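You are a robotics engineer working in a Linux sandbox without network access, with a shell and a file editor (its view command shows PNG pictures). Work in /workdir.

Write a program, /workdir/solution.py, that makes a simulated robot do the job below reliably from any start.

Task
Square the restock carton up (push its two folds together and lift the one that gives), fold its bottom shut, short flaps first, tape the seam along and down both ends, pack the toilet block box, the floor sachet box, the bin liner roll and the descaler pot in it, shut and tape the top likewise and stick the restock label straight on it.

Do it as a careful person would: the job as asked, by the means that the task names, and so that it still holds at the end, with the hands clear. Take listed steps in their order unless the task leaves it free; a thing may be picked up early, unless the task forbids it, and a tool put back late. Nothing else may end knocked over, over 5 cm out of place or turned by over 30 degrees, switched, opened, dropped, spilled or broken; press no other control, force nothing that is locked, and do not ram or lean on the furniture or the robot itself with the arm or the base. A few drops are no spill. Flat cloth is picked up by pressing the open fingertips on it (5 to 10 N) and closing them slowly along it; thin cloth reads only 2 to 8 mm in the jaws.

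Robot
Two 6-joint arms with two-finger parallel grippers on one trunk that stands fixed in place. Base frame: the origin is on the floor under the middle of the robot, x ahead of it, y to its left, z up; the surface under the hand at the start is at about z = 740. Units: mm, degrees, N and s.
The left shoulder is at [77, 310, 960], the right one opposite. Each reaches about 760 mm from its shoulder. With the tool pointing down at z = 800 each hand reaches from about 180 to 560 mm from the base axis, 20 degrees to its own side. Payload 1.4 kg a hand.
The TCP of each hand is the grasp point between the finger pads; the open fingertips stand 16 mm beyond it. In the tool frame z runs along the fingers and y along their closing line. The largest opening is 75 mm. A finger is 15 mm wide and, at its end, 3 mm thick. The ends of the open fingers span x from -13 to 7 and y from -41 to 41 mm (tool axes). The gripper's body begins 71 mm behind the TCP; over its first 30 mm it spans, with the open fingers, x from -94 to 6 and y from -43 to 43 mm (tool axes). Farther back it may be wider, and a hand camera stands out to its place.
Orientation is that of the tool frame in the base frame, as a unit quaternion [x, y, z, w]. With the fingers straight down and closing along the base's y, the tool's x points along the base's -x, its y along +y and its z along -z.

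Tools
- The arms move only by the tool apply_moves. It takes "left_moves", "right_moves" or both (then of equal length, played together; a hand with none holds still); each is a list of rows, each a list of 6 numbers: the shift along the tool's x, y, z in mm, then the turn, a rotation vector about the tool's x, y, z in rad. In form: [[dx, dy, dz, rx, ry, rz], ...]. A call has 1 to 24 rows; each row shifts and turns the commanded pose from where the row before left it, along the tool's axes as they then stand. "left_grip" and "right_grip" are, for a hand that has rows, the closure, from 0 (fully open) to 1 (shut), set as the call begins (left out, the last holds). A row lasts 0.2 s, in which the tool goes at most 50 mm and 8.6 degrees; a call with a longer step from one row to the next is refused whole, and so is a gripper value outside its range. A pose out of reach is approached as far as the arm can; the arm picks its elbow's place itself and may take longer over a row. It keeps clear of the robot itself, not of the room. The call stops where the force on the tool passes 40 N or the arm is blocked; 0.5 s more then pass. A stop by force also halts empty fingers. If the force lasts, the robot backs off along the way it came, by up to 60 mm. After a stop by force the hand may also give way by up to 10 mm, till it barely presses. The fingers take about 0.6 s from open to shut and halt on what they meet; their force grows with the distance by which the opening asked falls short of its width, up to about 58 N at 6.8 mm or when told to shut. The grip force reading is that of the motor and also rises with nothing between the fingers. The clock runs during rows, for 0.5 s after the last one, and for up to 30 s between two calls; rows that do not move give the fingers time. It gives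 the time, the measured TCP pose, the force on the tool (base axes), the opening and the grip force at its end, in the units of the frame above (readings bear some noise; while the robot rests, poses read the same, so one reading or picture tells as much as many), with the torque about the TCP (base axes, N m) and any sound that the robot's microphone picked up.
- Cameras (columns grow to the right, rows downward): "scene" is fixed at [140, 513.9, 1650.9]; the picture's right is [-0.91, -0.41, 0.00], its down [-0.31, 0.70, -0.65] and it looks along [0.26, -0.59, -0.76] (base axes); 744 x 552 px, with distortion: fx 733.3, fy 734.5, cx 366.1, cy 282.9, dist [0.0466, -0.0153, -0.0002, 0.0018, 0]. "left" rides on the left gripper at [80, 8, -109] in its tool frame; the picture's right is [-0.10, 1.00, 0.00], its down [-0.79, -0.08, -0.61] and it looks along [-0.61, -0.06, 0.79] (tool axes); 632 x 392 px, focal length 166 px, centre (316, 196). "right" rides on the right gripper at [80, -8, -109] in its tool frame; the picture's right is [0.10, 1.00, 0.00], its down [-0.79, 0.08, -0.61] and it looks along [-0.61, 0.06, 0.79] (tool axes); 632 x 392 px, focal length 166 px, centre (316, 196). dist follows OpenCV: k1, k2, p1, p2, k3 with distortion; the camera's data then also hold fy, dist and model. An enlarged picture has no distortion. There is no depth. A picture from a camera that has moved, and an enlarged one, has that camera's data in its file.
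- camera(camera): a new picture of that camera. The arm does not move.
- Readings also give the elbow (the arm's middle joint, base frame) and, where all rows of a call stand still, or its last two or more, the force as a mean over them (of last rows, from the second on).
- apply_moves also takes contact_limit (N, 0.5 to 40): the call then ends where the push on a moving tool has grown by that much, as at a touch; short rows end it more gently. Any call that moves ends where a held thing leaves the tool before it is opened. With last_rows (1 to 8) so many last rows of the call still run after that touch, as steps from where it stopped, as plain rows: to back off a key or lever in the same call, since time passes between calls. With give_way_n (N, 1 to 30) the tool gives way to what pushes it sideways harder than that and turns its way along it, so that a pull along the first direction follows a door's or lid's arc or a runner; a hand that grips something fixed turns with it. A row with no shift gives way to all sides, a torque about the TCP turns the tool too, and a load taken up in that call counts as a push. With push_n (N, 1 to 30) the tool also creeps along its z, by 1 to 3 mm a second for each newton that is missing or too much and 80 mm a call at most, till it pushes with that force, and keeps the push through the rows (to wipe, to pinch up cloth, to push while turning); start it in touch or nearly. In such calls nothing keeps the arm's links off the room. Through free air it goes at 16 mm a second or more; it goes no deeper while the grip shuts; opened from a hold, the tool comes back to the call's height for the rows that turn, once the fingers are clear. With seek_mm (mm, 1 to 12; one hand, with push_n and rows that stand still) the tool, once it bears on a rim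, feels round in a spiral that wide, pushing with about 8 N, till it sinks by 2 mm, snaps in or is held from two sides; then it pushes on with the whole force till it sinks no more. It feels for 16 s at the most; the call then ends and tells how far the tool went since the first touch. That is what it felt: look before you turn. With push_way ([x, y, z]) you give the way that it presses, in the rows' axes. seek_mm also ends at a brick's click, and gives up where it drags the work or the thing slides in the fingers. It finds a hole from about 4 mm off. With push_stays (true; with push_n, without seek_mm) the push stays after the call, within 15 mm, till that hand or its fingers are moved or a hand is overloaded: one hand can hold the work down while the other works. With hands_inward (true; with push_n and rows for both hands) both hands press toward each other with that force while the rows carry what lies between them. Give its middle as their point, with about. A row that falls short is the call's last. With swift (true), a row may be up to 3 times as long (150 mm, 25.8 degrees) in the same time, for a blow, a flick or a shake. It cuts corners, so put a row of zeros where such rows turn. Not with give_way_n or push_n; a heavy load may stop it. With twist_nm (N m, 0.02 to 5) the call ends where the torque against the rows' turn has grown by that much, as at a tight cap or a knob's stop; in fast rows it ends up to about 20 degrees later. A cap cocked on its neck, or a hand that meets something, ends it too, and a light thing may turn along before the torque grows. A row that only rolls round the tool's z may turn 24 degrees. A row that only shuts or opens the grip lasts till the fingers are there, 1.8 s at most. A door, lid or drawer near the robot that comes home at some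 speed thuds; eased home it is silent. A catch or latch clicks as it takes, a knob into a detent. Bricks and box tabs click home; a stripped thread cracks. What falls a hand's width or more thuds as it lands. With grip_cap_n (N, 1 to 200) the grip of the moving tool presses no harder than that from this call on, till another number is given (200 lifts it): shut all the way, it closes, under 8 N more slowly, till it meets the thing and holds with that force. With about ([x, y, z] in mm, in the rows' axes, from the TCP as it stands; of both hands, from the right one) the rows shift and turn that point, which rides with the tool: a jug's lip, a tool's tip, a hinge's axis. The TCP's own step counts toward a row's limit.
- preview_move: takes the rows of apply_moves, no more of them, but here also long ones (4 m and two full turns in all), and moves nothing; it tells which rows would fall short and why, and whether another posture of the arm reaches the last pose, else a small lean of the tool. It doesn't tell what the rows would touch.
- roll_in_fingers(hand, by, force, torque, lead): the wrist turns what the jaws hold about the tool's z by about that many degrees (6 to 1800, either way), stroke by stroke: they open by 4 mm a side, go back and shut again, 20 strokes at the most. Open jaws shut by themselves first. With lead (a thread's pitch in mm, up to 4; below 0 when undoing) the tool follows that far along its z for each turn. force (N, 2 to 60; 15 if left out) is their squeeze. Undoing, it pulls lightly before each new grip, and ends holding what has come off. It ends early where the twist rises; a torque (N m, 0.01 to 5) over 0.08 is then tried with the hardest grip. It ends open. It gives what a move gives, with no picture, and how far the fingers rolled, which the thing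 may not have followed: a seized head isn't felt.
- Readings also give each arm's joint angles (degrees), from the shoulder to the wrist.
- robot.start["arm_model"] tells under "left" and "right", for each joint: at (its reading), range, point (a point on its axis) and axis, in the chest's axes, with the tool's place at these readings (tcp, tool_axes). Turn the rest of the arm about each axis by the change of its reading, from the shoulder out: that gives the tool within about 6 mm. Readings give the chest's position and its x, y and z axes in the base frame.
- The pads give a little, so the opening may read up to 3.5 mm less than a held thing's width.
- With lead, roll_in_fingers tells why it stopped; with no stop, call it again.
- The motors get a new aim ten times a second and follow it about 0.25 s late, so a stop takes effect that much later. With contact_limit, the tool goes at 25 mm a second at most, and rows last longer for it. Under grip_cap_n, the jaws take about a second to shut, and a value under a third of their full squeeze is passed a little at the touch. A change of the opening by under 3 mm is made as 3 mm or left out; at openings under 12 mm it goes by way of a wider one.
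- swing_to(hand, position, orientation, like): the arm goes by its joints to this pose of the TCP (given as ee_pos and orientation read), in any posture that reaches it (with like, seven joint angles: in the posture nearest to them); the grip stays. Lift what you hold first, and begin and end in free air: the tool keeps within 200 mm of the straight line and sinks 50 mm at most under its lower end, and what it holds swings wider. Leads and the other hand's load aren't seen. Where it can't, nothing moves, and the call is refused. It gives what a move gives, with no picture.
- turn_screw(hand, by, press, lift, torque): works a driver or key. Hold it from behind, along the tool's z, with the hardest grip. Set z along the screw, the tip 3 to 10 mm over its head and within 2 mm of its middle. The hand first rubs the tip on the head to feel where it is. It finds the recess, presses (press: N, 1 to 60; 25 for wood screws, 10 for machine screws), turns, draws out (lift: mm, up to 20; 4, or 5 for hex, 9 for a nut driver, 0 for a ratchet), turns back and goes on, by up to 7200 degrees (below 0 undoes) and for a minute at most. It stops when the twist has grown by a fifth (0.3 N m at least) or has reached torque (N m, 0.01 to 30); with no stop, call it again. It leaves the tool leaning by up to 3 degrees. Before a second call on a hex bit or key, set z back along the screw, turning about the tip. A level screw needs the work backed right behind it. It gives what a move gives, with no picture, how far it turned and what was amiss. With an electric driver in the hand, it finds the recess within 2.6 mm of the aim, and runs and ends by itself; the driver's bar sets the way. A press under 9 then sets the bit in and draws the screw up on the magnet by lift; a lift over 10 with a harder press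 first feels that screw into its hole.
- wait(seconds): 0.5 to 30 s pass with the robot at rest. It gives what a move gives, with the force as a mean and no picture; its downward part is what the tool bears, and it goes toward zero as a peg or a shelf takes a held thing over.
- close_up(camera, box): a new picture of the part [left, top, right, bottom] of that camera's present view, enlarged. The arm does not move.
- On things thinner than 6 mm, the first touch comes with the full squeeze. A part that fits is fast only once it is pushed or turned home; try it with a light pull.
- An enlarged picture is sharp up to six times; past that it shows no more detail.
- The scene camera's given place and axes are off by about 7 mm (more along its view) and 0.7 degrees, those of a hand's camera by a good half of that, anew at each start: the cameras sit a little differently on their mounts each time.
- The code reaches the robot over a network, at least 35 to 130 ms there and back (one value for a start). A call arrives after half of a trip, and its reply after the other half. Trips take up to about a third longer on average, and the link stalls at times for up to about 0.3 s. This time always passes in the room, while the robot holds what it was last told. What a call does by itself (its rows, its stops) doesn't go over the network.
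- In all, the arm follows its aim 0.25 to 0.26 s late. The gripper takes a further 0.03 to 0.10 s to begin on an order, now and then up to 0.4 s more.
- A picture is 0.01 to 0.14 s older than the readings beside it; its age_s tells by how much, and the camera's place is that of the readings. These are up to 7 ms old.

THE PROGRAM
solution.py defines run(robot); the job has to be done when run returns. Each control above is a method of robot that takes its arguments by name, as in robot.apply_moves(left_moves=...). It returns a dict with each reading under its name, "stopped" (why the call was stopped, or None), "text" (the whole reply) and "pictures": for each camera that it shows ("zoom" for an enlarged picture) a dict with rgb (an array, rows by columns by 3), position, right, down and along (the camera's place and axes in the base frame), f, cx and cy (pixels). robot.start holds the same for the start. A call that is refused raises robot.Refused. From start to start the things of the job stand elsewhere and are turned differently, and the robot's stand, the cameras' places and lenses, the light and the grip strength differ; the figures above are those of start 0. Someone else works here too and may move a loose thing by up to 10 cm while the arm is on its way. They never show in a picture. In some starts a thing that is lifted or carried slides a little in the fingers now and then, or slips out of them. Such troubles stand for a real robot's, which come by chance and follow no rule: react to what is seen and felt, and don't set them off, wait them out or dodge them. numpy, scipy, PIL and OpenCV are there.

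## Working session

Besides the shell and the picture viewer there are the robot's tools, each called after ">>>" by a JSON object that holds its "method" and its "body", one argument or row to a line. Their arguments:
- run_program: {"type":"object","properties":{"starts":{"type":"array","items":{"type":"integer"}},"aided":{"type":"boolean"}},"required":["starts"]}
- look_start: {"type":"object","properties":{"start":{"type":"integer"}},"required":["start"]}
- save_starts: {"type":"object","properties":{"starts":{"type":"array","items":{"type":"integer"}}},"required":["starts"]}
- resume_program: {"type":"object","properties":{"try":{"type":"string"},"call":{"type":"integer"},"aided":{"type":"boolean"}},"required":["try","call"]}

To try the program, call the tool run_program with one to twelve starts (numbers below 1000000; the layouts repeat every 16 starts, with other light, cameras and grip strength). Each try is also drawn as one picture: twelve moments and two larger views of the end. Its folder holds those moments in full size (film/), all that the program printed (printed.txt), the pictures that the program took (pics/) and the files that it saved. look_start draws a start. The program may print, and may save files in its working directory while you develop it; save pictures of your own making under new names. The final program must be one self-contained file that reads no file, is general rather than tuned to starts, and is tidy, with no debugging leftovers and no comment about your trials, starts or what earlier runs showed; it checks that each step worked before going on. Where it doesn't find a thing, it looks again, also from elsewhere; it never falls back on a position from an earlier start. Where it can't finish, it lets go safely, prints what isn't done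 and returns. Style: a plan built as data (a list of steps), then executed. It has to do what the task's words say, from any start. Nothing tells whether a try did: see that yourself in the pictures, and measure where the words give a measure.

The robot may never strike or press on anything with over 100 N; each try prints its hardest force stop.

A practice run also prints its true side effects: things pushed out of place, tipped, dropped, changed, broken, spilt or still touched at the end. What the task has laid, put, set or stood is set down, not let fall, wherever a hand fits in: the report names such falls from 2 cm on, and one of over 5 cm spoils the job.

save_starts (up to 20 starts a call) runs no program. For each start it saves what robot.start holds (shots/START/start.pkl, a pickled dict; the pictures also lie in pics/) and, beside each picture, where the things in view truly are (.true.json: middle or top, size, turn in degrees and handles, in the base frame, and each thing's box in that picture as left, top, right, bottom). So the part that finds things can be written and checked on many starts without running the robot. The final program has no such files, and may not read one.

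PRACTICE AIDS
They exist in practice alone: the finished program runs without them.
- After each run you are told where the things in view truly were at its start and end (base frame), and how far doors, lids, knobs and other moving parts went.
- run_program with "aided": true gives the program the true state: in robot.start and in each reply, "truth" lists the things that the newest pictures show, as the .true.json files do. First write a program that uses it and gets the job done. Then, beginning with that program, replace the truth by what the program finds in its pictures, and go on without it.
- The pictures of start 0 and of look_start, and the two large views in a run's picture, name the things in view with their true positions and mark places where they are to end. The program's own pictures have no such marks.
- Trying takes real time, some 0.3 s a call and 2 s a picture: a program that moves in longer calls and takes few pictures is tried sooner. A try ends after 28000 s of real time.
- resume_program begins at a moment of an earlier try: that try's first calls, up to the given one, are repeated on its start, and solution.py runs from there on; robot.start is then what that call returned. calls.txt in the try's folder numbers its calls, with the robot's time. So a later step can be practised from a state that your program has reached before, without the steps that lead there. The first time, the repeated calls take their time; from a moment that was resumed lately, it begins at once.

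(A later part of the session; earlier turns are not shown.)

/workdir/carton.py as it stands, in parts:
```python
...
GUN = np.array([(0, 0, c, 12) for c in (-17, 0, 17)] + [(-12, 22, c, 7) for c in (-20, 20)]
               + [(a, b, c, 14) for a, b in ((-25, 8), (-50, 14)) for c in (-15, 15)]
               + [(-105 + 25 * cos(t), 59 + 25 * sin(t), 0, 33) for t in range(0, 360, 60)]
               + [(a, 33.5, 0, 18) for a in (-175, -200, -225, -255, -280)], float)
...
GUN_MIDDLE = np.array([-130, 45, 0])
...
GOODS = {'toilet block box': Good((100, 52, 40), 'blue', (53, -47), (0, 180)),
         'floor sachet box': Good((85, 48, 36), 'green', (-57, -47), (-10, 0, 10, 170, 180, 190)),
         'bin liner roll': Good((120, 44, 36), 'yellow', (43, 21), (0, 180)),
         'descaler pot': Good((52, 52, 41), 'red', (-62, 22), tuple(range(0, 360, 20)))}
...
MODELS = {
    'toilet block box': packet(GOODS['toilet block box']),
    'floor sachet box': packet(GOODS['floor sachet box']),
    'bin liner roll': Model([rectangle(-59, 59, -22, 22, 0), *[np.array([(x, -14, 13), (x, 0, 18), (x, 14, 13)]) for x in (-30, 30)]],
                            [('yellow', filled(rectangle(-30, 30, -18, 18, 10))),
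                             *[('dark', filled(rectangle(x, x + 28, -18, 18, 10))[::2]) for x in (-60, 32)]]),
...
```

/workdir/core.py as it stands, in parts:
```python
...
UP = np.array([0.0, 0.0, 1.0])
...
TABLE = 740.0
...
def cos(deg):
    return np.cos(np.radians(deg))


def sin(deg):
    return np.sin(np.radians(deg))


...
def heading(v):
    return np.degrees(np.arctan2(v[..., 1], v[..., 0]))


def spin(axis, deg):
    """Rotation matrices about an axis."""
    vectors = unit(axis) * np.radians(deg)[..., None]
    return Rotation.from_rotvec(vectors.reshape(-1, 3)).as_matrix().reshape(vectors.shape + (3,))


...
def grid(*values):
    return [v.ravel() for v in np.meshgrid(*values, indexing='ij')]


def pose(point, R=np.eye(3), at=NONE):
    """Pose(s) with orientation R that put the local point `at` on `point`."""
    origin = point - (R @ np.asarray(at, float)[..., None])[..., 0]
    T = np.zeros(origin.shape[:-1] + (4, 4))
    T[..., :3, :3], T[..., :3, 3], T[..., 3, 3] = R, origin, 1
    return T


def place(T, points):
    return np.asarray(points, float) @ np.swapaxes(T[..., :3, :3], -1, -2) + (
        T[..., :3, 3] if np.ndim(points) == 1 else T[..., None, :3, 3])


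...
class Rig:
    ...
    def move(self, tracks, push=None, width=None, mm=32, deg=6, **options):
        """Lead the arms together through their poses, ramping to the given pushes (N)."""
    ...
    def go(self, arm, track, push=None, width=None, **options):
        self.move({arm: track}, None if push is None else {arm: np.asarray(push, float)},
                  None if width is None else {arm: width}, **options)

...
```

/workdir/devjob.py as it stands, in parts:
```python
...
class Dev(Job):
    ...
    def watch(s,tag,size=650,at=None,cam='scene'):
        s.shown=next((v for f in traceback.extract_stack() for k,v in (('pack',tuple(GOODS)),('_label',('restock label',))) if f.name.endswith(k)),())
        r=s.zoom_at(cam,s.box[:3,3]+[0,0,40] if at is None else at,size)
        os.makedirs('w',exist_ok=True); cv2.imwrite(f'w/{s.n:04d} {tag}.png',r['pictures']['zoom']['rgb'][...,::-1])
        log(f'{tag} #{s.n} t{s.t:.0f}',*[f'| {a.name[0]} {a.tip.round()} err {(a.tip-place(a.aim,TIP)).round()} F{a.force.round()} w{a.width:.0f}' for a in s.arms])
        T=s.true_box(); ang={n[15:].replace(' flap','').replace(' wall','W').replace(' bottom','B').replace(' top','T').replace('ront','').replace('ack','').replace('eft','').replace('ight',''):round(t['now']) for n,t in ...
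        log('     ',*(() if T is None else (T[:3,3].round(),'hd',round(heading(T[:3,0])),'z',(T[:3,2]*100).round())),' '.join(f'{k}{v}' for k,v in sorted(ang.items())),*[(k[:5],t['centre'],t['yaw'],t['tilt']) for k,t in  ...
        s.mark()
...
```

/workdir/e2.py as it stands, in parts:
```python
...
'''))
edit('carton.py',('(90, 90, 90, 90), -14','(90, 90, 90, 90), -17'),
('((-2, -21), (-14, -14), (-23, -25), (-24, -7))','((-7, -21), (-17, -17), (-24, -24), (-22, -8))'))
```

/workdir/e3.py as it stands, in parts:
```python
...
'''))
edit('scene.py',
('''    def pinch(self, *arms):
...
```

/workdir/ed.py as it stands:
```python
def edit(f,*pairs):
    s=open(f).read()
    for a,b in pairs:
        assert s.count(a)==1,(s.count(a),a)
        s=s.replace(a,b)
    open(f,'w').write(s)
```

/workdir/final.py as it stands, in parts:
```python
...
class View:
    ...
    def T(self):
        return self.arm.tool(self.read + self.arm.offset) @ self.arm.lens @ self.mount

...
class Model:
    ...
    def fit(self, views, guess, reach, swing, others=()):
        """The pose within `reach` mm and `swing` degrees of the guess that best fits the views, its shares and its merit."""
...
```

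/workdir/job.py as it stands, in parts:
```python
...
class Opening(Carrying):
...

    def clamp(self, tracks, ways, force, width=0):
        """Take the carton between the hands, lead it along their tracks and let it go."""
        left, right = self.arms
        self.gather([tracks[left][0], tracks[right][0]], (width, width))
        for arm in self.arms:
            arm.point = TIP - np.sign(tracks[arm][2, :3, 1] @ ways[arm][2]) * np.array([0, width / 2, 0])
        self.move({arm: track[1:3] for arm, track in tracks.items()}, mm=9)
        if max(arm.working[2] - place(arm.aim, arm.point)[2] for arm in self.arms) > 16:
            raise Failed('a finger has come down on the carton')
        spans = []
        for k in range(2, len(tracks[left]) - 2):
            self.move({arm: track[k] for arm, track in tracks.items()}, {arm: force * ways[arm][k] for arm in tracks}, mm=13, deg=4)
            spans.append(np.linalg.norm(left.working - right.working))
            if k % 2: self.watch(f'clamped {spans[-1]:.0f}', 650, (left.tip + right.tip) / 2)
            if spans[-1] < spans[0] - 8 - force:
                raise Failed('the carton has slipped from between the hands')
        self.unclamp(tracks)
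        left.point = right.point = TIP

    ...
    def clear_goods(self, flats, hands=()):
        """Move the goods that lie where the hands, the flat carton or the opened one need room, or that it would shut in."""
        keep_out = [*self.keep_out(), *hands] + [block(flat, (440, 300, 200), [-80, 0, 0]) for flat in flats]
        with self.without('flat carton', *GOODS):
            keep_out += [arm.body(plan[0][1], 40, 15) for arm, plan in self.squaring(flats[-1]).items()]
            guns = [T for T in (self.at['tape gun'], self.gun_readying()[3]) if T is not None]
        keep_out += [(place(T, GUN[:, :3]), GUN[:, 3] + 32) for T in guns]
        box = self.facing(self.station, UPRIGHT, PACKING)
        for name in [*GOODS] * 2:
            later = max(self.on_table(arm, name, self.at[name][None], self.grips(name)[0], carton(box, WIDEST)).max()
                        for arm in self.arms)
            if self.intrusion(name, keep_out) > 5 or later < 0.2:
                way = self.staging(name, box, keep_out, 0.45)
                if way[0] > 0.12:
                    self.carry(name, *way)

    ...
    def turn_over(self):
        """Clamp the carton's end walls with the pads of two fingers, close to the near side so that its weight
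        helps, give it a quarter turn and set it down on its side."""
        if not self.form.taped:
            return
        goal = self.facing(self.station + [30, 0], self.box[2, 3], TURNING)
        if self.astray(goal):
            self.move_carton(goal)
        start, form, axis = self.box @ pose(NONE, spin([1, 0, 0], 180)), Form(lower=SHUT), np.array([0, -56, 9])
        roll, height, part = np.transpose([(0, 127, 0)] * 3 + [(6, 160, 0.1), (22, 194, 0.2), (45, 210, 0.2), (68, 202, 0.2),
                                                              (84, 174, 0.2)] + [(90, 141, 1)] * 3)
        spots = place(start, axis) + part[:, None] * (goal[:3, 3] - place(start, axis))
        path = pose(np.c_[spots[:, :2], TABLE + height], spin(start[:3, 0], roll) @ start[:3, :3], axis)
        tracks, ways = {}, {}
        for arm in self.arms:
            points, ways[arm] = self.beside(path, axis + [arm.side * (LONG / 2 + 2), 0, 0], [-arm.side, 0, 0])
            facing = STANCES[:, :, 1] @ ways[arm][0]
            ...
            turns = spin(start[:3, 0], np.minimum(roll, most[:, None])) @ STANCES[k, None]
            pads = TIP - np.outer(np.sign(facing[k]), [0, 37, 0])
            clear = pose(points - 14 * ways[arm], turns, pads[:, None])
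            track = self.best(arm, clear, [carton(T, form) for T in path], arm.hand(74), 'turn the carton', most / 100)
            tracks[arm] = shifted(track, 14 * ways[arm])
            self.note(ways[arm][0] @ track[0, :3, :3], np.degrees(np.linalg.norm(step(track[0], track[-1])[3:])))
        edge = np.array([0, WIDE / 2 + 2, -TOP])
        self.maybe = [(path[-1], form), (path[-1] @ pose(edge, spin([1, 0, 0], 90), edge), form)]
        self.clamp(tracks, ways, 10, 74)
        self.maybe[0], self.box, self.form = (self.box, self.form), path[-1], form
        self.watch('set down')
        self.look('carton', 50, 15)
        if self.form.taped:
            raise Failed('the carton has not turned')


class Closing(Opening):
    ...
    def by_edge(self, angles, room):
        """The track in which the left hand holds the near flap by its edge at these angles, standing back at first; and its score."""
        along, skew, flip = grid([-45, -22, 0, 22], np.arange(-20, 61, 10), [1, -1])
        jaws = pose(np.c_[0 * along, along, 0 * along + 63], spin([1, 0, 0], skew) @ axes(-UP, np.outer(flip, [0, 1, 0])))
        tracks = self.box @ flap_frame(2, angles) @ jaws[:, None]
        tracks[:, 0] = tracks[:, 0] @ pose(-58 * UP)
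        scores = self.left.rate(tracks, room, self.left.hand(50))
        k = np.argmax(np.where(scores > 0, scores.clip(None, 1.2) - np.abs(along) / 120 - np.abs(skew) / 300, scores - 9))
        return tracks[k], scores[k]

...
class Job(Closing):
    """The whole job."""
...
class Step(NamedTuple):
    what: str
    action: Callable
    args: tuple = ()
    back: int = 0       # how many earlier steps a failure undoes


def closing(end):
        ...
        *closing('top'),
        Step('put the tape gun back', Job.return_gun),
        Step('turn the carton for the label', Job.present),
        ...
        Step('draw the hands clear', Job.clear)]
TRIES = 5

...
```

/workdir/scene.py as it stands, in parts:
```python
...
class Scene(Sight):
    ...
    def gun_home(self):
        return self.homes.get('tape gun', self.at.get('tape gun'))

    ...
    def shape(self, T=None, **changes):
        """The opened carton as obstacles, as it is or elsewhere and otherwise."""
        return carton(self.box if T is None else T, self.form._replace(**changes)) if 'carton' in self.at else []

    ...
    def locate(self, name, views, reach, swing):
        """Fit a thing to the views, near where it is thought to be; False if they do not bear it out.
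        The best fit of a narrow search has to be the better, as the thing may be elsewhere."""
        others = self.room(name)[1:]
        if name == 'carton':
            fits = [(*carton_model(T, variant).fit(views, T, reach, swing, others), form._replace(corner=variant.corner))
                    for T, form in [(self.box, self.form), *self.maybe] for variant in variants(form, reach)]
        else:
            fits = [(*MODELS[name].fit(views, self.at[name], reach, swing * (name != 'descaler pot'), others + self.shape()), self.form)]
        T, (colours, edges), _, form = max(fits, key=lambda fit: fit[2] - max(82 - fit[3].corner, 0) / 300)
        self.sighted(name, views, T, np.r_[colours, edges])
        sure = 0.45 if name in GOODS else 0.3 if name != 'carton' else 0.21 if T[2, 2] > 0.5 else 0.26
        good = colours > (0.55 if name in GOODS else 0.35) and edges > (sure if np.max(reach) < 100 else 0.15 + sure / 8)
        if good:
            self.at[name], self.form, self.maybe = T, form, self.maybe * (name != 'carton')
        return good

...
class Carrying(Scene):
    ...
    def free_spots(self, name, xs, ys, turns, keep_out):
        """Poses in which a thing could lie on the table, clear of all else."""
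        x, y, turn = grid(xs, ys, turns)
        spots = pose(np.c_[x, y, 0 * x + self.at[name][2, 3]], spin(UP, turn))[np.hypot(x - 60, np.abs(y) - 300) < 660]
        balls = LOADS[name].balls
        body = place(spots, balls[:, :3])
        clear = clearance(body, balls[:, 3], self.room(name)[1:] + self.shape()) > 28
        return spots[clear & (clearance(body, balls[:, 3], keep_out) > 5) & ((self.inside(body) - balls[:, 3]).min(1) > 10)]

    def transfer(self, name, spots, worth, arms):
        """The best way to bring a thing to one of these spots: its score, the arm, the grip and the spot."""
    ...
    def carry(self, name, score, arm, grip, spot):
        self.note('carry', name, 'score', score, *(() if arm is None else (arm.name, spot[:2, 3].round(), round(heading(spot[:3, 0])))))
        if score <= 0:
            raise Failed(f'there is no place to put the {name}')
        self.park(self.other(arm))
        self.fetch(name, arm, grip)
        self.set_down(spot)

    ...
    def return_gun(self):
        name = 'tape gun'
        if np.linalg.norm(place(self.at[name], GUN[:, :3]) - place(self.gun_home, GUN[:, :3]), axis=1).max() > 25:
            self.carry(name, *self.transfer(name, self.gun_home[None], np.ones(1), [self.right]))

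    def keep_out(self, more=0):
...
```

```bash
cd /workdir && python3 - <<'E'
from ed import edit
edit('job.py',
("along, skew, flip = grid([-45, -22, 0, 22], np.arange(-20, 61, 10), [1, -1])\n        jaws = pose(np.c_[0 * along, along, 0 * along + 63]",
 "along, skew, flip = grid(np.arange(-67, 22, 11), np.arange(-20, 49, 4), [1, -1])      # more skew brings the palm onto the flap\n        jaws = pose(np.c_[0 * along, along, 0 * along + 66]"),
("scores.clip(None, 1.2) - np.abs(along) / 120 - np.abs(skew) / 300","scores.clip(None, 1) - np.abs(along) / 120 - np.abs(skew) / 300"),
('''    def clamp(self, tracks, ways, force, width=0):
        """Take the carton between the hands, lead it along their tracks and let it go."""''',
'''    def clamp(self, tracks, ways, force, width=0, stride=1):
        """Take the carton between the hands, lead it along their tracks, `stride` poses at a go, and let it go."""'''),
('''        for k in range(2, len(tracks[left]) - 2):
            self.move({arm: track[k] for arm, track in tracks.items()}, {arm: force * ways[arm][k] for arm in tracks}, mm=13, deg=4)
''','''        for k in (2, *np.arange(3, len(tracks[left]) - 2).reshape(-1, stride)):
            self.move({arm: track[k] for arm, track in tracks.items()}, {arm: force * ways[arm][k] for arm in tracks}, mm=13, deg=4)
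'''),
("            if k % 2: self.watch(f'clamped","            self.watch(f'clamped"),
("np.array([0, -56, 9])","np.array([0, (-56, -51, -60)[self.attempt % 3], 9])"),
("self.clamp(tracks, ways, 10, 74)","self.clamp(tracks, ways, 10 - 1.5 * (self.attempt % 2), 74, 3)"),
("    back: int = 0       # how many earlier steps a failure undoes\n","    back: int = 0       # how many earlier steps a failure undoes\n    vital: bool = True  # whether the later steps depend on it\n"),
("Step('put the tape gun back', Job.return_gun)","Step('put the tape gun back', Job.return_gun, vital=False)"),
("TRIES = 5","TRIES = 7"),
)
edit('scene.py',
('''        name = 'tape gun'
        if np.linalg.norm(place(self.at[name], GUN[:, :3]) - place(self.gun_home, GUN[:, :3]), axis=1).max() > 25:
            self.carry(name, *self.transfer(name, self.gun_home[None], np.ones(1), [self.right]))
''','''        """Lay the tape gun where it was found, or as close to there as the hand reaches."""
        name, home = 'tape gun', self.gun_home
        x, y, turn = grid(*[np.arange(-28, 29, 14)] * 2, np.arange(-18, 19, 6))
        spots = np.r_[[self.at[name]], home @ pose(GUN_MIDDLE + np.c_[x, y, 0 * x], spin(UP, turn), GUN_MIDDLE)]
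        off = np.linalg.norm(place(spots, GUN[:, :3]) - place(home, GUN[:, :3]), axis=-1).max(1)
        if off[0] > (45 if self.attempt else 25):
            self.carry(name, *self.transfer(name, spots[1:], 0.6 - off[1:] / 100, [self.right]))
'''),
('''        else:
            fits = [(*MODELS[name].fit(views, self.at[name], reach, swing * (name != 'descaler pot'), others + self.shape()), self.form)]
''','''        else:
            guesses = postures(name, self.at[name], name in self.lost) if name in GOODS and np.max(reach) > 100 else [self.at[name]]
            fits = [(*MODELS[name].fit(views, T, reach, swing * (name != 'descaler pot'), others + self.shape()), self.form) for T in guesses]
'''),
("key=lambda fit: fit[2] - max(82 - fit[3].corner, 0) / 300)","key=lambda fit: fit[2] - max(82 - fit[3].corner, 0) / 300 - (abs(fit[0][2, 0]) > 0.1) / 15)"),
("spots = pose(np.c_[x, y, 0 * x + self.at[name][2, 3]], spin(UP, turn))","height = TABLE + GOODS[name].size[2] / 2 if name in GOODS else self.at[name][2, 3]\n        spots = pose(np.c_[x, y, 0 * x + height], spin(UP, turn))"),
)
edit('carton.py',
('''LOADS = {'tape gun\'''','''def postures(name, T, fallen):
    """The ways in which a good may lie about T: flat or, if it has fallen, with one end up on something."""
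    length, width, height = GOODS[name].size
    pitch = np.array([0, -18, 18, -34, 34] if fallen and length > width else [0])
    heights = TABLE + (height * cos(pitch) + length * np.abs(sin(pitch))) / 2
    return pose(np.c_[np.tile(T[:2, 3], (len(pitch), 1)), heights], spin(UP, heading(T[:3, 0])) @ spin([0, 1, 0], pitch))


LOADS = {'tape gun\''''))
E
grep -n "^SEARCH" -A 12 carton.py | cut -c1-170; grep -n "GUN_MIDDLE =" carton.py; grep -n "^def pose" -A 10 core.py; sed -n '/^def execute/,$p' job.py; ls -d runs/07[4-5]*start{54,70} runs/07*start{6,22,38} 2>/dev/null
```

```text
181:SEARCH = {  # where a thing is sought at first: middle, heading, and how far off each may be
182-    'table': ((580, -260, TABLE), -15, (160, 200), 40),
183-    'leaflet': ((680, -300, TABLE + 132.6), -100, (240, 280), 50),
184-    'label': ((660, 50, LABEL_HEIGHT), -100, (180, 260), 80),
185-    'tape gun': ((500, -600, TABLE + 29), 0, (330, 220), 70),
186-    'flat carton': ((440, -150, TABLE + 2), 85, (180, 220), 70),
187-    **{name: ((460, 130, TABLE + good.size[2] / 2), 0, (280, 300), 180) for name, good in GOODS.items()}}
77:GUN_MIDDLE = np.array([-130, 45, 0])
67:def pose(point, R=np.eye(3), at=NONE):
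68-    """Pose(s) with orientation R that put the local point `at` on `point`."""
69-    origin = point - (R @ np.asarray(at, float)[..., None])[..., 0]
70-    T = np.zeros(origin.shape[:-1] + (4, 4))
71-    T[..., :3, :3], T[..., :3, 3], T[..., 3, 3] = R, origin, 1
72-    return T
73-
74-
75-def place(T, points):
76-    return np.asarray(points, float) @ np.swapaxes(T[..., :3, :3], -1, -2) + (
77-        T[..., :3, 3] if np.ndim(points) == 1 else T[..., None, :3, 3])
def execute(job, k=0):
    failures = [0] * len(PLAN)
    while k < len(PLAN):
        what, action, args, back = PLAN[k]
        job.attempt = sum(failures[k:k + 2])
        job.begin(k, what)
        print(f'{job.clock:.0f} s: {what}')
        try:
            action(job, *args)
            k += 1
        except Exception as trouble:
            print(f'Could not {what}: {trouble}.')
            job.trouble(trouble)
            failures[k] += 1
            job.recover()
            if failures[k] == TRIES:
                print('Not done: ' + '; '.join(later.what for later in PLAN[k:]) + '.')
                return
            k = k - back if 'carton' in job.at else min(k, 1)
    print('The job is done.')


def run(robot):
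    execute(Job(robot))
runs/071_start38
runs/074_start54
runs/075_start70
```

```bash
cd /workdir && grep -n "^def \|^class \|    def " job.py && sed -n '/^class Step/,$p' job.py | head -150
```

```text
6:class Opening(Carrying):
10:    def beside(path, point, way):
17:    def clamp(self, tracks, ways, force, width=0, stride=1):
36:    def unclamp(self, tracks):
40:    def sliding(self, name, goal, grips, steep):
55:    def move_carton(self, goal):
64:    def dragging(self, goal):
76:    def move_flat(self, goal, tracks):
91:    def squaring(self, flat):
109:    def squarable(self, flat):
112:    def choose_station(self):
118:    def flat_move(self):
137:    def clear_goods(self, flats, hands=()):
153:    def make_room(self):
173:    def square_up(self):
187:        def to(arm, point):
190:        def arc(angles, lower=0):
194:        def squeeze(force, track):
258:    def stand_up(self, height, turn):
308:    def turn_over(self):
342:class Closing(Opening):
345:    def flap_point(self, k, angles, radii, along, out=5):
350:    def taping_pose(self):
353:    def bears(self, arm, what):
359:    def pinch_track(self, k, angles, others, boxes=None):
371:    def astride(arm, points, ways, gape, room):
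378:    def by_edge(self, angles, room):
388:    def at_flaps(self, planners, shapes, gape):
406:    def spread(self):
432:    def fold_short(self):
465:    def bend_near(self):
506:    def shut_near(self):
531:    def bend_far(self):
549:    def shutting(self, others):
557:    def shut_far(self):
571:    def gun_seat(self):
585:    def follow_gun(self, first):
595:    def take_gun(self):
610:    def roll(self, frame, path, hold, cant=0):
622:    def aside(self, grip=TAPING_GRIP):
635:    def hold_aside(self):
648:    def tape(self):
689:class Job(Closing):
692:    def labelling(self, box):
705:    def present(self):
715:    def peel_label(self):
744:    def dabbing(self, arm, points, others):
754:    def press(self, arm, T):
758:    def lift(self, arm):
761:    def lay_label(self):
786:    def smooth_label(self):
808:class Step(NamedTuple):
816:def closing(end):
846:def execute(job, k=0):
868:def run(robot):
class Step(NamedTuple):
    what: str
    action: Callable
    args: tuple = ()
    back: int = 0       # how many earlier steps a failure undoes
    vital: bool = True  # whether the later steps depend on it


def closing(end):
    return [Step('lay the tape gun ready', Job.ready_gun),
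            Step(f'spread the long {end} flaps', Job.spread),
            Step(f'fold the short {end} flaps in', Job.fold_short, back=1),
            Step(f'bend the near {end} flap over them', Job.bend_near, back=1),
            Step(f'shut the near {end} flap', Job.shut_near),
            Step(f'bend the far {end} flap', Job.bend_far, back=1),
            Step(f'shut the far {end} flap', Job.shut_far, back=2),
            Step(f'tape the {end}', Job.tape, back=7)]


PLAN = [Step('find the things', Job.take_stock),
        Step('make room for the carton', Job.make_room),
        Step('square the carton up', Job.square_up, back=1),
        Step('stand it bottom up', Job.stand_up, (ON_FLAPS, FOLDING)),
        *closing('bottom'),
        Step('lay the carton on its side', Job.turn_over),
        Step('stand it on its bottom', Job.stand_up, (UPRIGHT, PACKING)),
        Step('spread the long top flaps', Job.spread),
        *[Step(f'pack the {name}', Job.pack, (name,)) for name in GOODS],
        *closing('top'),
        Step('put the tape gun back', Job.return_gun, vital=False),
        Step('turn the carton for the label', Job.present),
        Step('peel the label off', Job.peel_label),
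        Step('lay the label on the carton', Job.lay_label),
        Step('press the label down', Job.smooth_label),
        Step('draw the hands clear', Job.clear)]
TRIES = 7


def execute(job, k=0):
    failures = [0] * len(PLAN)
    while k < len(PLAN):
        what, action, args, back = PLAN[k]
        job.attempt = sum(failures[k:k + 2])
        job.begin(k, what)
        print(f'{job.clock:.0f} s: {what}')
        try:
            action(job, *args)
            k += 1
        except Exception as trouble:
            print(f'Could not {what}: {trouble}.')
            job.trouble(trouble)
            failures[k] += 1
            job.recover()
            if failures[k] == TRIES:
                print('Not done: ' + '; '.join(later.what for later in PLAN[k:]) + '.')
                return
            k = k - back if 'carton' in job.at else min(k, 1)
    print('The job is done.')


def run(robot):
    execute(Job(robot))
```

```bash
cd /workdir && sed -n 1,56p job.py && sed -n 305,342p job.py && sed -n 689,806p job.py && grep -n "def return_gun" -A32 scene.py && cat t5.py t1.py t2.py | head -120
```

```text
from scene import *
from functools import partial
from itertools import islice


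class Opening(Carrying):
    """Making room, squaring the carton up and turning it."""

    @staticmethod
    def beside(path, point, way):
        """Where a fingertip comes in, presses at a point of a thing that goes along a path, and leaves;
        and the ways in which it presses. The path rests for two moments at either end."""
        ways, back, over = path[:, :3, :3] @ way, np.zeros((len(path), 1)), np.zeros((len(path), 1))
        back[[0, 1, -2, -1]], over[[0, -1]] = 19, 30
        return place(path, point) - back * ways + over * UP, ways

    def clamp(self, tracks, ways, force, width=0, stride=1):
        """Take the carton between the hands, lead it along their tracks, `stride` poses at a go, and let it go."""
        left, right = self.arms
        self.gather([tracks[left][0], tracks[right][0]], (width, width))
        for arm in self.arms:
            arm.point = TIP - np.sign(tracks[arm][2, :3, 1] @ ways[arm][2]) * np.array([0, width / 2, 0])
        self.move({arm: track[1:3] for arm, track in tracks.items()}, mm=9)
        if max(arm.working[2] - place(arm.aim, arm.point)[2] for arm in self.arms) > 16:
            raise Failed('a finger has come down on the carton')
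        spans = []
        for k in (2, *np.arange(3, len(tracks[left]) - 2).reshape(-1, stride)):
            self.move({arm: track[k] for arm, track in tracks.items()}, {arm: force * ways[arm][k] for arm in tracks}, mm=13, deg=4)
            spans.append(np.linalg.norm(left.working - right.working))
            self.watch(f'clamped {spans[-1]:.0f}', 650, (left.tip + right.tip) / 2)
            if spans[-1] < spans[0] - 8 - force:
                raise Failed('the carton has slipped from between the hands')
        self.unclamp(tracks)
        left.point = right.point = TIP

    def unclamp(self, tracks):
        self.move({arm: [arm.now, *shifted(arm.now, (track[-2:] - track[-3])[:, :3, 3])] for arm, track in tracks.items()},
                  dict.fromkeys(tracks, np.zeros((3, 3))), mm=10)

    def sliding(self, name, goal, grips, steep):
        """The tracks in which two fingertips slide a thing over the table, the ways in which they press, and the score.
        The grips give each hand a point on the thing and a way to press."""
        path = np.array([between(self.at[name], goal, t) for t in np.linspace(-0.5, 1.5, 9).clip(0, 1)])
        room, tracks, ways, scores = [[*TRUNK, *self.room(name), *self.shape(T)] for T in path], {}, {}, []
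        others = [block(pose(point), (150, 150, 2000)) for point in place(path, grips[1][0])]
        for arm, grip in zip(self.arms, grips):
            points, ways[arm] = self.beside(path, *grip)
            bite = ways[arm] @ STANCES[:, :, 2].T + 0.35 * (ways[arm] @ STANCES[:, :, 0].T).clip(None, 0)
            tracks[arm], score = arm.stroke(points, [near + [other] for near, other in zip(room, others)], arm.hand(0, 20),
                                            4 * unit(ways[arm] - steep * UP) @ STANCES[:, :, 2].T - 1e5 * (bite < -0.1))
            others = [arm.body(T, 0, 55) for T in tracks[arm]]
            scores.append(score)
        return tracks, ways, min(scores)

    def move_carton(self, goal):
        tracks, ways, score = self.sliding('carton', goal, [([side * (LONG / 2 + 5), 45, 10], [-side, 0, 0]) for side in (1, -1)], 0.6)
        if self.box[2, 2] < 0.5:
            raise Failed('the carton has fallen back')

    def turn_over(self):
        """Clamp the carton's end walls with the pads of two fingers, close to the near side so that its weight
        helps, give it a quarter turn and set it down on its side."""
        if not self.form.taped:
            return
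        goal = self.facing(self.station + [30, 0], self.box[2, 3], TURNING)
        if self.astray(goal):
            self.move_carton(goal)
        start, form, axis = self.box @ pose(NONE, spin([1, 0, 0], 180)), Form(lower=SHUT), np.array([0, (-56, -51, -60)[self.attempt % 3], 9])
        roll, height, part = np.transpose([(0, 127, 0)] * 3 + [(6, 160, 0.1), (22, 194, 0.2), (45, 210, 0.2), (68, 202, 0.2),
                                                              (84, 174, 0.2)] + [(90, 141, 1)] * 3)
        spots = place(start, axis) + part[:, None] * (goal[:3, 3] - place(start, axis))
        path = pose(np.c_[spots[:, :2], TABLE + height], spin(start[:3, 0], roll) @ start[:3, :3], axis)
        tracks, ways = {}, {}
        for arm in self.arms:
            points, ways[arm] = self.beside(path, axis + [arm.side * (LONG / 2 + 2), 0, 0], [-arm.side, 0, 0])
            facing = STANCES[:, :, 1] @ ways[arm][0]
            most, k = grid([48, 56], np.flatnonzero(np.abs(facing) > 0.62))
            turns = spin(start[:3, 0], np.minimum(roll, most[:, None])) @ STANCES[k, None]
            pads = TIP - np.outer(np.sign(facing[k]), [0, 37, 0])
            clear = pose(points - 14 * ways[arm], turns, pads[:, None])
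            track = self.best(arm, clear, [carton(T, form) for T in path], arm.hand(74), 'turn the carton', most / 100)
            tracks[arm] = shifted(track, 14 * ways[arm])
            self.note(ways[arm][0] @ track[0, :3, :3], np.degrees(np.linalg.norm(step(track[0], track[-1])[3:])))
        edge = np.array([0, WIDE / 2 + 2, -TOP])
        self.maybe = [(path[-1], form), (path[-1] @ pose(edge, spin([1, 0, 0], 90), edge), form)]
        self.clamp(tracks, ways, 10 - 1.5 * (self.attempt % 2), 74, 3)
        self.maybe[0], self.box, self.form = (self.box, self.form), path[-1], form
        self.watch('set down')
        self.look('carton', 50, 15)
        if self.form.taped:
            raise Failed('the carton has not turned')


class Closing(Opening):
class Job(Closing):
    """The whole job."""

    def labelling(self, box):
        """The best way to lay the label on the carton at this pose: its score, the arm and the grip."""
        tilt, skew, flip = grid([15, 22, 29, 36], np.arange(-45, 46, 15), [1, -1])
        grips = pose([0, -44, 0], spin(UP, skew) @ axes(np.c_[0 * tilt, cos(tilt), -sin(tilt)], flip[:, None] * [1, 0, 0]), TIP)
        picks, puts, ways = self.at['label'] @ grips, box @ LABEL_PLACE @ grips, []
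        room = [[*TRUNK, *self.room(), *self.shape(box)]] * 3
        for arm in self.arms:
            scores = np.minimum(*[arm.rate(np.stack([T @ pose(-50 * UP), T, shifted(T, 70 * UP)], 1), room, arm.hand(width, bare))
                                  for T, width, bare in ((picks, 24, 30), (puts, 10, 50))])
            scores = np.where(scores > 0, scores.clip(None, 0.9) - np.abs(skew) / 100 - np.abs(tilt - 25) / 100, scores - 1)
            ways.append((scores.max(), arm, grips[scores.argmax()]))
        return max(ways, key=lambda way: way[0])

    def present(self):
        """Move the carton to where a hand can lay the label on it."""
        x, y, turn = grid([-40, 0, 40], [-80, -40, 0], [75, 90, 105])
        boxes = pose(np.c_[self.station + np.c_[x, y], 0 * x + UPRIGHT], spin(UP, turn))
        rim = place(boxes, dotted(rectangle(-122, 122, -87, 87, 0), 60)[0])
        boxes = boxes[(clearance(rim, 0, self.room()[1:]) > 20) & (self.inside(rim).min(1) > 0)]
        merits = [self.labelling(box)[0] - np.linalg.norm(step(self.box, box) * [1, 1, 1, 0, 0, 100]) / 600 for box in boxes]
        if merits and max(merits) > self.labelling(self.box)[0] + 0.1:
            self.move_carton(boxes[np.argmax(merits)])

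    def peel_label(self):
        """Pinch the label by its free end and lift it off its feeder."""
        if self.label:
            return
        score, arm, grip = self.labelling(self.box)
        self.note('label', arm.name, 'score', score, grip[:3, 2])
        if score < -1:
            raise Failed('no hand can bring the label to the carton')
        self.park(self.other(arm))
        self.reach(arm, self.at['label'] @ grip @ pose(-50 * UP), 26)
        self.confirm('label', [arm])
        pick = self.at['label'] @ grip
        self.go(arm, pick, mm=10)
        self.settle(arm, place(pick, TIP))
        with suppress(Failed):      # the label's end swings up between the pads, which can jolt the hand to a stop
            self.go(arm, shifted(arm.aim, 7 * UP), width=0)
        self.go(arm, arm.aim, width=0)
        self.watch('pinched', 300, pick[:3, 3], arm.name)
        self.go(arm, shifted(pick, 95 * UP), mm=6)
        self.watch('peeled', 300, arm.tip, arm.name)
        points = place(self.at['label'], filled(LABEL))
        left_behind = self.shows(self.glance(points, arms=[arm]), points, 'white')
        self.note('left behind', left_behind)
        if left_behind > 0.7:
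            raise Failed('the label is still on its feeder')
        x, y = grid([-30, 0, 30], [0, 30])
        arm.held = np.c_[place(np.linalg.inv(grip), np.c_[x, y - 10, -25 - y]), np.full(6, 22)]
        self.label = arm, grip

    def dabbing(self, arm, points, others):
        """The best track in which a fingertip comes down on these points of the label, and its score."""
        points = place(self.box @ LABEL_PLACE, np.c_[points, np.zeros(len(points))])
        stances = STANCES[STANCES[:, 2, 2] < -0.5]
        tracks = pose(points, stances[:, None], TIP)
        scores = arm.rate(tracks, [[*TRUNK, *self.room(), *self.shape(), *others]] * len(points), arm.hand(0, 30))
        scores = np.where(scores > 0, scores.clip(None, 1) - stances[:, 2, 2], scores)
        self.note('dab', arm.name, 'score', scores.max(), stances[scores.argmax(), :, 2])
        return tracks[scores.argmax()], scores.max()

    def press(self, arm, T):
        self.go(arm, [shifted(T, 22 * UP), shifted(T, 6 * UP)], mm=16)
        self.go(arm, [T, T], push=np.outer([2, 7], -UP))

    def lift(self, arm):
        self.go(arm, [arm.aim, shifted(arm.aim, 22 * UP)], push=np.zeros((2, 3)), mm=11)

    def lay_label(self):
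        """Bring the label's hanging end down on the carton first, lay the rest after it, and hold it
        down with the other hand while the fingers come off its glue."""
        if not self.label:
            return
        arm, grip = self.label
        helper, droop = self.other(arm), np.array([60, 44, 33, 22, 11, 0])
        way = self.box @ LABEL_PLACE @ pose(np.c_[0 * droop, 97 - 97 * cos(droop.clip(0, 44)), 105 * sin(droop)]) @ grip
        self.reach(arm, way[0])
        self.watch('over', 400)
        arm.held = NOTHING
        self.go(arm, way[1:], mm=6)
        self.go(arm, arm.aim, push=-3 * UP)
        self.watch('laid', 400)
        track, score = self.dabbing(helper, [(0, 30)], [arm.body(width=12, berth=60)])
        if score > 0:
            self.reach(helper, shifted(track[0], 22 * UP), 0)
            self.press(helper, track[0])
        self.go(arm, arm.aim, push=NONE, width=12)
        self.label = None
        self.watch('opened', 400)
        self.go(arm, [way[-1] @ pose(-25 * UP), way[-1] @ pose(-60 * UP)], mm=6)
        self.watch('let go', 400)
        self.lift(helper)

    def smooth_label(self):
        """Press the label down all over, and see that it lies on the carton's top."""
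        self.clear()
        self.look('carton')
        points = [(0, 0), (24, -38), (-24, -38), (-24, 0), (-24, 38), (24, 38), (24, 0)]
        arm, (track, score) = max(((arm, self.dabbing(arm, points, [])) for arm in self.arms), key=lambda way: way[1][1])
        if score <= 0:
            raise Failed('no hand can reach the label')
        self.reach(arm, shifted(track[0], 22 * UP), 0)
        for T in track:
            self.press(arm, T)
            self.lift(arm)
        self.watch('dabbed', 400)
        T, shares, _ = MODELS['stuck label'].fit(self.look('carton'), self.box @ LABEL_PLACE, 30, 20)
        off = step(self.box @ LABEL_PLACE, T)
        self.note('stuck', off[:2], np.degrees(off[5]), shares * 100)
        if shares[0] < 0.6:
            raise Failed('the label is not on the carton')
        if abs(np.degrees(off[5])) > 8:
            print(f'The label is stuck {abs(np.degrees(off[5])):.0f} degrees askew.')

506:    def return_gun(self):
507-        """Lay the tape gun where it was found, or as close to there as the hand reaches."""
508-        name, home = 'tape gun', self.gun_home
509-        x, y, turn = grid(*[np.arange(-28, 29, 14)] * 2, np.arange(-18, 19, 6))
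510-        spots = np.r_[[self.at[name]], home @ pose(GUN_MIDDLE + np.c_[x, y, 0 * x], spin(UP, turn), GUN_MIDDLE)]
511-        off = np.linalg.norm(place(spots, GUN[:, :3]) - place(home, GUN[:, :3]), axis=-1).max(1)
512-        if off[0] > (45 if self.attempt else 25):
513-            self.carry(name, *self.transfer(name, spots[1:], 0.6 - off[1:] / 100, [self.right]))
514-
515-    def keep_out(self, more=0):
516-        """The room that the carton needs about its station."""
517-        return [(np.array([[*self.station, TABLE + 20]]), np.array([195.0 + more]))]
518-
519-    def let_go(self):
520-        """Stop pushing, let go of the carton, put back what is held, and draw both hands clear."""
521-        self.take(self.robot.wait(seconds=1.5))
522-        if self.held and self.held[1].width < LOADS[self.held[0]].width - 12:
523-            name, arm, grip, origin = self.held
524-            T = arm.now @ np.linalg.inv(grip)
525-            self.at[name], self.held = pose([*T[:2, 3], origin[2, 3]], spin(UP, heading(T[:3, 0]))), None
526-            arm.held, arm.weight = NOTHING, (0.0, NONE)
527-            self.lost.add(name)
528-        for arm in self.arms:
529-            keeps = self.held and arm is self.held[1] or self.label and arm is self.label[0]
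530-            self.go(arm, arm.now, push=NONE, mm=12, **{} if keeps else dict(width=min(arm.width + 20, 75), grip_cap_n=200))
531-            arm.point = TIP
532-        if self.form.upper[2] > 50 and not self.form.taped:        # the long flaps spring back
533-            self.reform(upper=tuple(np.minimum(self.form.upper, (88, 88, 50 if self.form.upper[2] > 60 else 26, 50))))
534-        for arm in self.arms:
535-            self.go(arm, self.way_out(arm, arm.aim, 55), mm=18)
536-            self.realign(arm)
537-        if self.held:
538-            self.park(self.other(self.held[1]))
from devjob import *
import devjob,glob
devjob.log=lambda *a:None
Dev.note=Dev.watch=lambda *a:None
class Done(Exception): pass
d='runs/076_start90'
L=open(d+'/log.txt').read().split('##### 12')
k=int(L[1].split('call ')[1].split()[0]); j=pickle.load(open(f'{d}/st/{k}.pkl','rb'))
j.box=j.facing(j.station+[30,0],j.box[2,3],TURNING)
class R:
    def apply_moves(s,**k):
        m=np.array(k['left_moves']); print(len(m),'rows; per row mm',np.linalg.norm(m[:,:3],axis=1).round(),'deg',np.degrees(np.linalg.norm(m[:,3:],axis=1)).round(1))
        return dict(text='',stopped=None)
j.robot=R(); Dev.take=lambda s,r:r
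def gather(s,goals,w):
    for a,g in zip(s.arms,goals): a.read=a.joints(g)[0]-a.offset; s.rest(a)
Dev.gather=gather
Arm.working=property(lambda a:place(a.aim,a.point))
Dev.look=lambda *a:None
try: j.turn_over()
except Exception as e: print(repr(e))
from devjob import *
class Stop(Exception): pass
for run,k in (('076_start87',5),('076_start89',5),('076_start80',5),('076_start85',5),('076_start94',5),('076_start82',14),('076_start91',14),('076_start90',14),('076_start89',14),('076_start94',14)):
    n=int(next(l for l in open(f'runs/{run}/log.txt') if l.startswith(f'##### {k} ')).split('call')[1].split()[0])
    j=pickle.load(open(f'runs/{run}/st/{n}.pkl','rb'))
    out=[]; j.note=lambda *a: out.append(' '.join(str(np.round(v,2)) if not isinstance(v,str) else v for v in a))
    def g(*a): raise Stop
    j.gather=g; j.restore=lambda t:None
    t=time.time()
    try: j.spread()
    except Failed as e: out.append(str(e))
    except Stop: pass
    print(run,k,n,j.box[:3,3].round(),round(heading(j.box[:3,0])),j.form.corner,' | '.join(out),round(time.time()-t,1))
from devjob import *
import json,glob
c=json.load(open('runs/078_start105/pics/598_zoom.json')); im=cv2.imread('runs/078_start105/pics/598_zoom.png'); s=im.shape[1]/340
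def ground(u,v,z):
    r=np.array(c['along'])+(u*s-c['cx'])/c['f']*np.array(c['right'])+(v*s-c['cy'])/c['f']*np.array(c['down']); p=np.array(c['position']); return p+r*(z-p[2])/r[2]
print('roll',ground(894-680,104,795),'handle end',ground(738-680,70,785),'roller',ground(939-680,134,796))
k=[int(l.split('call ')[1].split()[0]) for l in open('runs/076_start89/log.txt') if l.startswith('##### 27')][0]
j=pickle.load(open(f'runs/076_start89/st/{k}.pkl','rb')); n='tape gun'
for T in (j.at[n],j.gun_home): print(T[:3,3],heading(T[:3,0]),place(T,np.array([[-105,59,0],[-295,33,0]])))
T0=j.at[n]
g=j.grips(n)[0]
print('home',j.on_table(j.right,n,j.gun_home[None],g))
for dx,dy,t in [(0,0,0),(30,0,0),(60,0,0),(-30,0,0),(0,-30,0),(0,-60,0),(0,30,0),(0,0,15),(0,0,-15),(30,-30,10)]:
    j.at[n]=shifted(T0,np.array([dx,dy,0]))@pose(np.array([-200,33,0]),spin(UP,t),np.array([-200,33,0]))
    print(dx,dy,t,j.on_table(j.right,n,j.at[n][None],g)[0], round(j.transfer(n,j.gun_home[None],np.ones(1),[j.right])[0],2))
```

```bash
cd /workdir && grep -n "def postures" -B1 -A22 carton.py; grep -n "def locate" -A48 scene.py; grep -n "def recover" -A40 scene.py; grep -n "def confirm" -A22 scene.py; grep -n "def pack" -A40 scene.py; grep -n "execute\|PLAN" devjob.py ghost*.py 2>/dev/null; cat gall.sh
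```

```text
126-
127:def postures(name, T, fallen):
128-    """The ways in which a good may lie about T: flat or, if it has fallen, with one end up on something."""
129-    length, width, height = GOODS[name].size
130-    pitch = np.array([0, -18, 18, -34, 34] if fallen and length > width else [0])
131-    heights = TABLE + (height * cos(pitch) + length * np.abs(sin(pitch))) / 2
132-    return pose(np.c_[np.tile(T[:2, 3], (len(pitch), 1)), heights], spin(UP, heading(T[:3, 0])) @ spin([0, 1, 0], pitch))
133-
134-
135-LOADS = {'tape gun': Load(GUN, 22, 200, 4.2, GUN_MIDDLE),
136-         **{name: Load(balls(*good.size), good.size[1], 25, 1.0, NONE) for name, good in GOODS.items()}}
137-
138-
139-def packet(good):
140-    """A printed box with a coloured stripe along one side of its top."""
141-    (x, y, z), colour = np.array(good.size) / 2, good.colour
142-    sides = np.array([[(a, b, z), (a, b, -z)] for a in (-x, x) for b in (-y, y)])
143-    return Model([rectangle(-x, x, -y, y, z), rectangle(-x, x, y - 15, y, z), rectangle(-x, x, -y, y, -z), *sides],
144-                 [(colour, filled(rectangle(-x, x, y - 15, y, z))), ('white', filled(rectangle(-x, x, -y, y - 15, z)))],
145-                 [block(np.eye(4), good.size)])
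146-
147-
148-def slanted(outline):
149-    return outline @ spin([1, 0, 0], 54).T
50:    def locate(self, name, views, reach, swing):
51-        """Fit a thing to the views, near where it is thought to be; False if they do not bear it out.
52-        The best fit of a narrow search has to be the better, as the thing may be elsewhere."""
53-        others = self.room(name)[1:]
54-        if name == 'carton':
55-            fits = [(*carton_model(T, variant).fit(views, T, reach, swing, others), form._replace(corner=variant.corner))
56-                    for T, form in [(self.box, self.form), *self.maybe] for variant in variants(form, reach)]
57-        else:
58-            guesses = postures(name, self.at[name], name in self.lost) if name in GOODS and np.max(reach) > 100 else [self.at[name]]
59-            fits = [(*MODELS[name].fit(views, T, reach, swing * (name != 'descaler pot'), others + self.shape()), self.form) for T in guesses]
60-        T, (colours, edges), _, form = max(fits, key=lambda fit: fit[2] - max(82 - fit[3].corner, 0) / 300 - (abs(fit[0][2, 0]) > 0.1) / 15)
61-        self.sighted(name, views, T, np.r_[colours, edges])
62-        sure = 0.45 if name in GOODS else 0.3 if name != 'carton' else 0.21 if T[2, 2] > 0.5 else 0.26
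63-        good = colours > (0.55 if name in GOODS else 0.35) and edges > (sure if np.max(reach) < 100 else 0.15 + sure / 8)
64-        if good:
65-            self.at[name], self.form, self.maybe = T, form, self.maybe * (name != 'carton')
66-        return good
67-
68-    def outline(self, name):
69-        return place(self.at[name], (carton_model(self.box, self.form) if name == 'carton' else MODELS[name]).edges[::3])
70-
71-    def peer(self, points, far, margin, screens, rays, arms=None):
72-        """Bring a camera to see some points along a line that is not among the rays, and add that line to them."""
73-        plans = {arm: self.lookout(arm, points, far, self.room() + self.shape(), screens, rays) for arm in arms or self.arms}
74-        arm = max(plans, key=lambda arm: plans[arm][2])
75-        if plans[arm][2] > -5:
76-            rays.append(plans[arm][1])
77-            self.reach(arm, plans[arm][0])
78-        return self.glance(points, margin)
79-
80-    def look(self, name, reach=30, swing=12, arms=None):
81-        """Bring a camera to a thing and find it; if need be from other sides and farther afield. Returns the views."""
82-        rays, views = [], []
83-        for wider in ((120, 30), (130, 45), (170, 90), (0, 0)):
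84-            points = self.outline(name)
85-            far = 150 + 0.55 * np.ptp(points, axis=0).max() + 0.5 * reach
86-            views = views[-2:] + self.peer(points, far, reach, [] if name == 'carton' else self.shape(), rays, arms)
87-            if views and self.locate(name, views, reach, swing):
88-                return views
89-            reach, swing = np.maximum((reach, swing), wider)
90-        raise Failed(f'the {name} is not to be found')
91-
92-    def confirm(self, name, arms=None):
93-        """Glance at a thing from where the hands are; if that leaves a doubt, go and look, and come back.
94-        Returns the small motion by which the thing is off its former place."""
95-        before, points, aims = self.at[name], self.outline(name), {arm: arm.aim for arm in self.arms}
96-        views, form = self.glance(points, arms=arms), self.form
97-
98-        def moved():
558:    def recover(self):
559-        """After a failure: let go, and look where things are now."""
560-        for _ in range(3):
561-            try:
562-                self.let_go()
563-                for name in sorted(self.lost):
564-                    self.look(name, 130, 180)
565-                    self.lost.remove(name)
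566-                self.find_carton()
567-                return
568-            except Exception as trouble:
569-                print(f'While letting go: {trouble}.')
570-                self.trouble(trouble)
92:    def confirm(self, name, arms=None):
93-        """Glance at a thing from where the hands are; if that leaves a doubt, go and look, and come back.
94-        Returns the small motion by which the thing is off its former place."""
95-        before, points, aims = self.at[name], self.outline(name), {arm: arm.aim for arm in self.arms}
96-        views, form = self.glance(points, arms=arms), self.form
97-
98-        def moved():
99-            return np.linalg.norm(place(self.at[name] @ np.linalg.inv(before), points) - points, axis=1).mean()
100-
101-        there = views and self.locate(name, views, 14, 6)
102-        if name == 'carton':        # seen from so near, it shows too few edges to place it anew
103-            self.note('moved', moved())
104-            there, self.box, self.form = there and moved() < 16, before, form
105-        if not there:
106-            self.look(name, *((50, 15) if name == 'carton' else (110, 30, arms)))
107-            if moved() > 18:
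108-                raise Failed(f'the {name} was not where it had been')
109-            for arm, aim in aims.items():
110-                if not np.allclose(arm.aim, aim):
111-                    self.reach(arm, aim)
112-        return self.at[name] @ np.linalg.inv(before)
113-
114-    @staticmethod
425:    def packing(self, name):
426-        """The best way to bring a good straight into the carton: its score, the arm, the grip and the track."""
427-        grips, liking = self.grips(name)
428-        options, ways = [], [(0, None, None, None)]
429-        for arm in self.arms:
430-            downs, scores = self.in_carton(arm, name, grips, self.box)
431-            picks = self.on_table(arm, name, self.at[name][None], grips)[0]
432-            scores = np.where(picks > 0.1, np.minimum(scores, picks + 0.2), -1)
433-            options += [(scores[k] + liking[k], scores[k], arm, grips[k], downs[k]) for k in np.argsort(-scores - liking)[:4]]
434-        for _, score, arm, grip, down in sorted(options, key=lambda option: -option[0])[:4]:
435-            if score > 0:
436-                track, free = self.way_in(arm, name, grip, down)
437-                ways.append((min(score, free + 0.3) + free / 10, arm, grip, track))
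438-        return max(ways, key=lambda way: way[0])
439-
440:    def pack(self, name):
441-        """Put a good in the carton. If no hand can do that well, first bring it to a spot where the other
442-        hand takes over, or clear its neighbours away."""
443-        if self.within(name):
444-            return self.tick_off(name)
445-        self.restore(PACKING)
446-        for tries_left in range(5, -1, -1):
447-            score, arm, grip, track = self.packing(name)
448-            if score > 0.45 or not tries_left:
449-                break
450-            detour = self.staging(name, self.box, [])
451-            if detour[0] > max(score + 0.1, 0.3) or not self.make_way(name):
452-                if detour[0] < score + 0.05:
453-                    break
454-                self.carry(name, *detour)
455-        self.note('pack', name, 'score', score, arm and arm.name)
456-        if score <= 0:
457-            raise Failed(f'no hand can bring the {name} into the carton')
458-        self.park(self.other(arm))
459-        self.fetch(name, arm, grip)
460-        self.reach(arm, track[0])
461-        along, across = self.box[:3, :2].T * np.sign(GOODS[name].slot)[:, None]
462-        far = GOODS[name].slot[1] < 0
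463-        self.lower(self.confirm('carton', [arm]) @ track, 20 if far else 7, [6 * along - 8 * across] if far else [11 * across, 8 * along + 8 * across])
464-        self.watch('packed')
465-        self.tick_off(name)
466-
467-    def within(self, name):
468-        return (np.abs(place(np.linalg.inv(self.box), self.at[name][:3, 3])[:2]) < (LONG / 2, WIDE / 2)).all()
469-
470-    def tick_off(self, name):
471-        """See that a good lies in the carton. If it does not show there, seek it on the table."""
472-        x, y = grid(np.arange(-48, 49, 6), np.arange(-30, 31, 6))
473-        points = place(self.box, np.c_[GOODS[name].slot + np.c_[x, y], 0 * x + INSIDE + 38])
474-        rays = []
475-        for _ in range(3):
476-            views = self.peer(points, 310, 120, self.shape(), rays)
477-            share = self.shows(views, points, GOODS[name].colour)
478-            self.note('in carton', name, share)
479-            if share > 0.02:
480-                break
devjob.py:101:PLAN[0]=PLAN[0]._replace(action=stock)
#!/bin/bash
export OMP_NUM_THREADS=1; (python3 g6.py ${1:-99} 0 1 2 3 4 5 6 7 > v/g1.txt 2>&1 & python3 g6.py ${1:-99} 8 9 10 11 12 13 14 15 > v/g2.txt 2>&1; wait); cat v/g1.txt v/g2.txt | sed -E 's/carr:/c/g; s/pack:/p/g; s/\[(9|24)\] hold:l0.[2-9][0-9]? //g; s/\[12\] shov:b0.[4-9][0-9]? turn:l1.[0-9]+ turn:r1.[0-9]+ //'; date
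```

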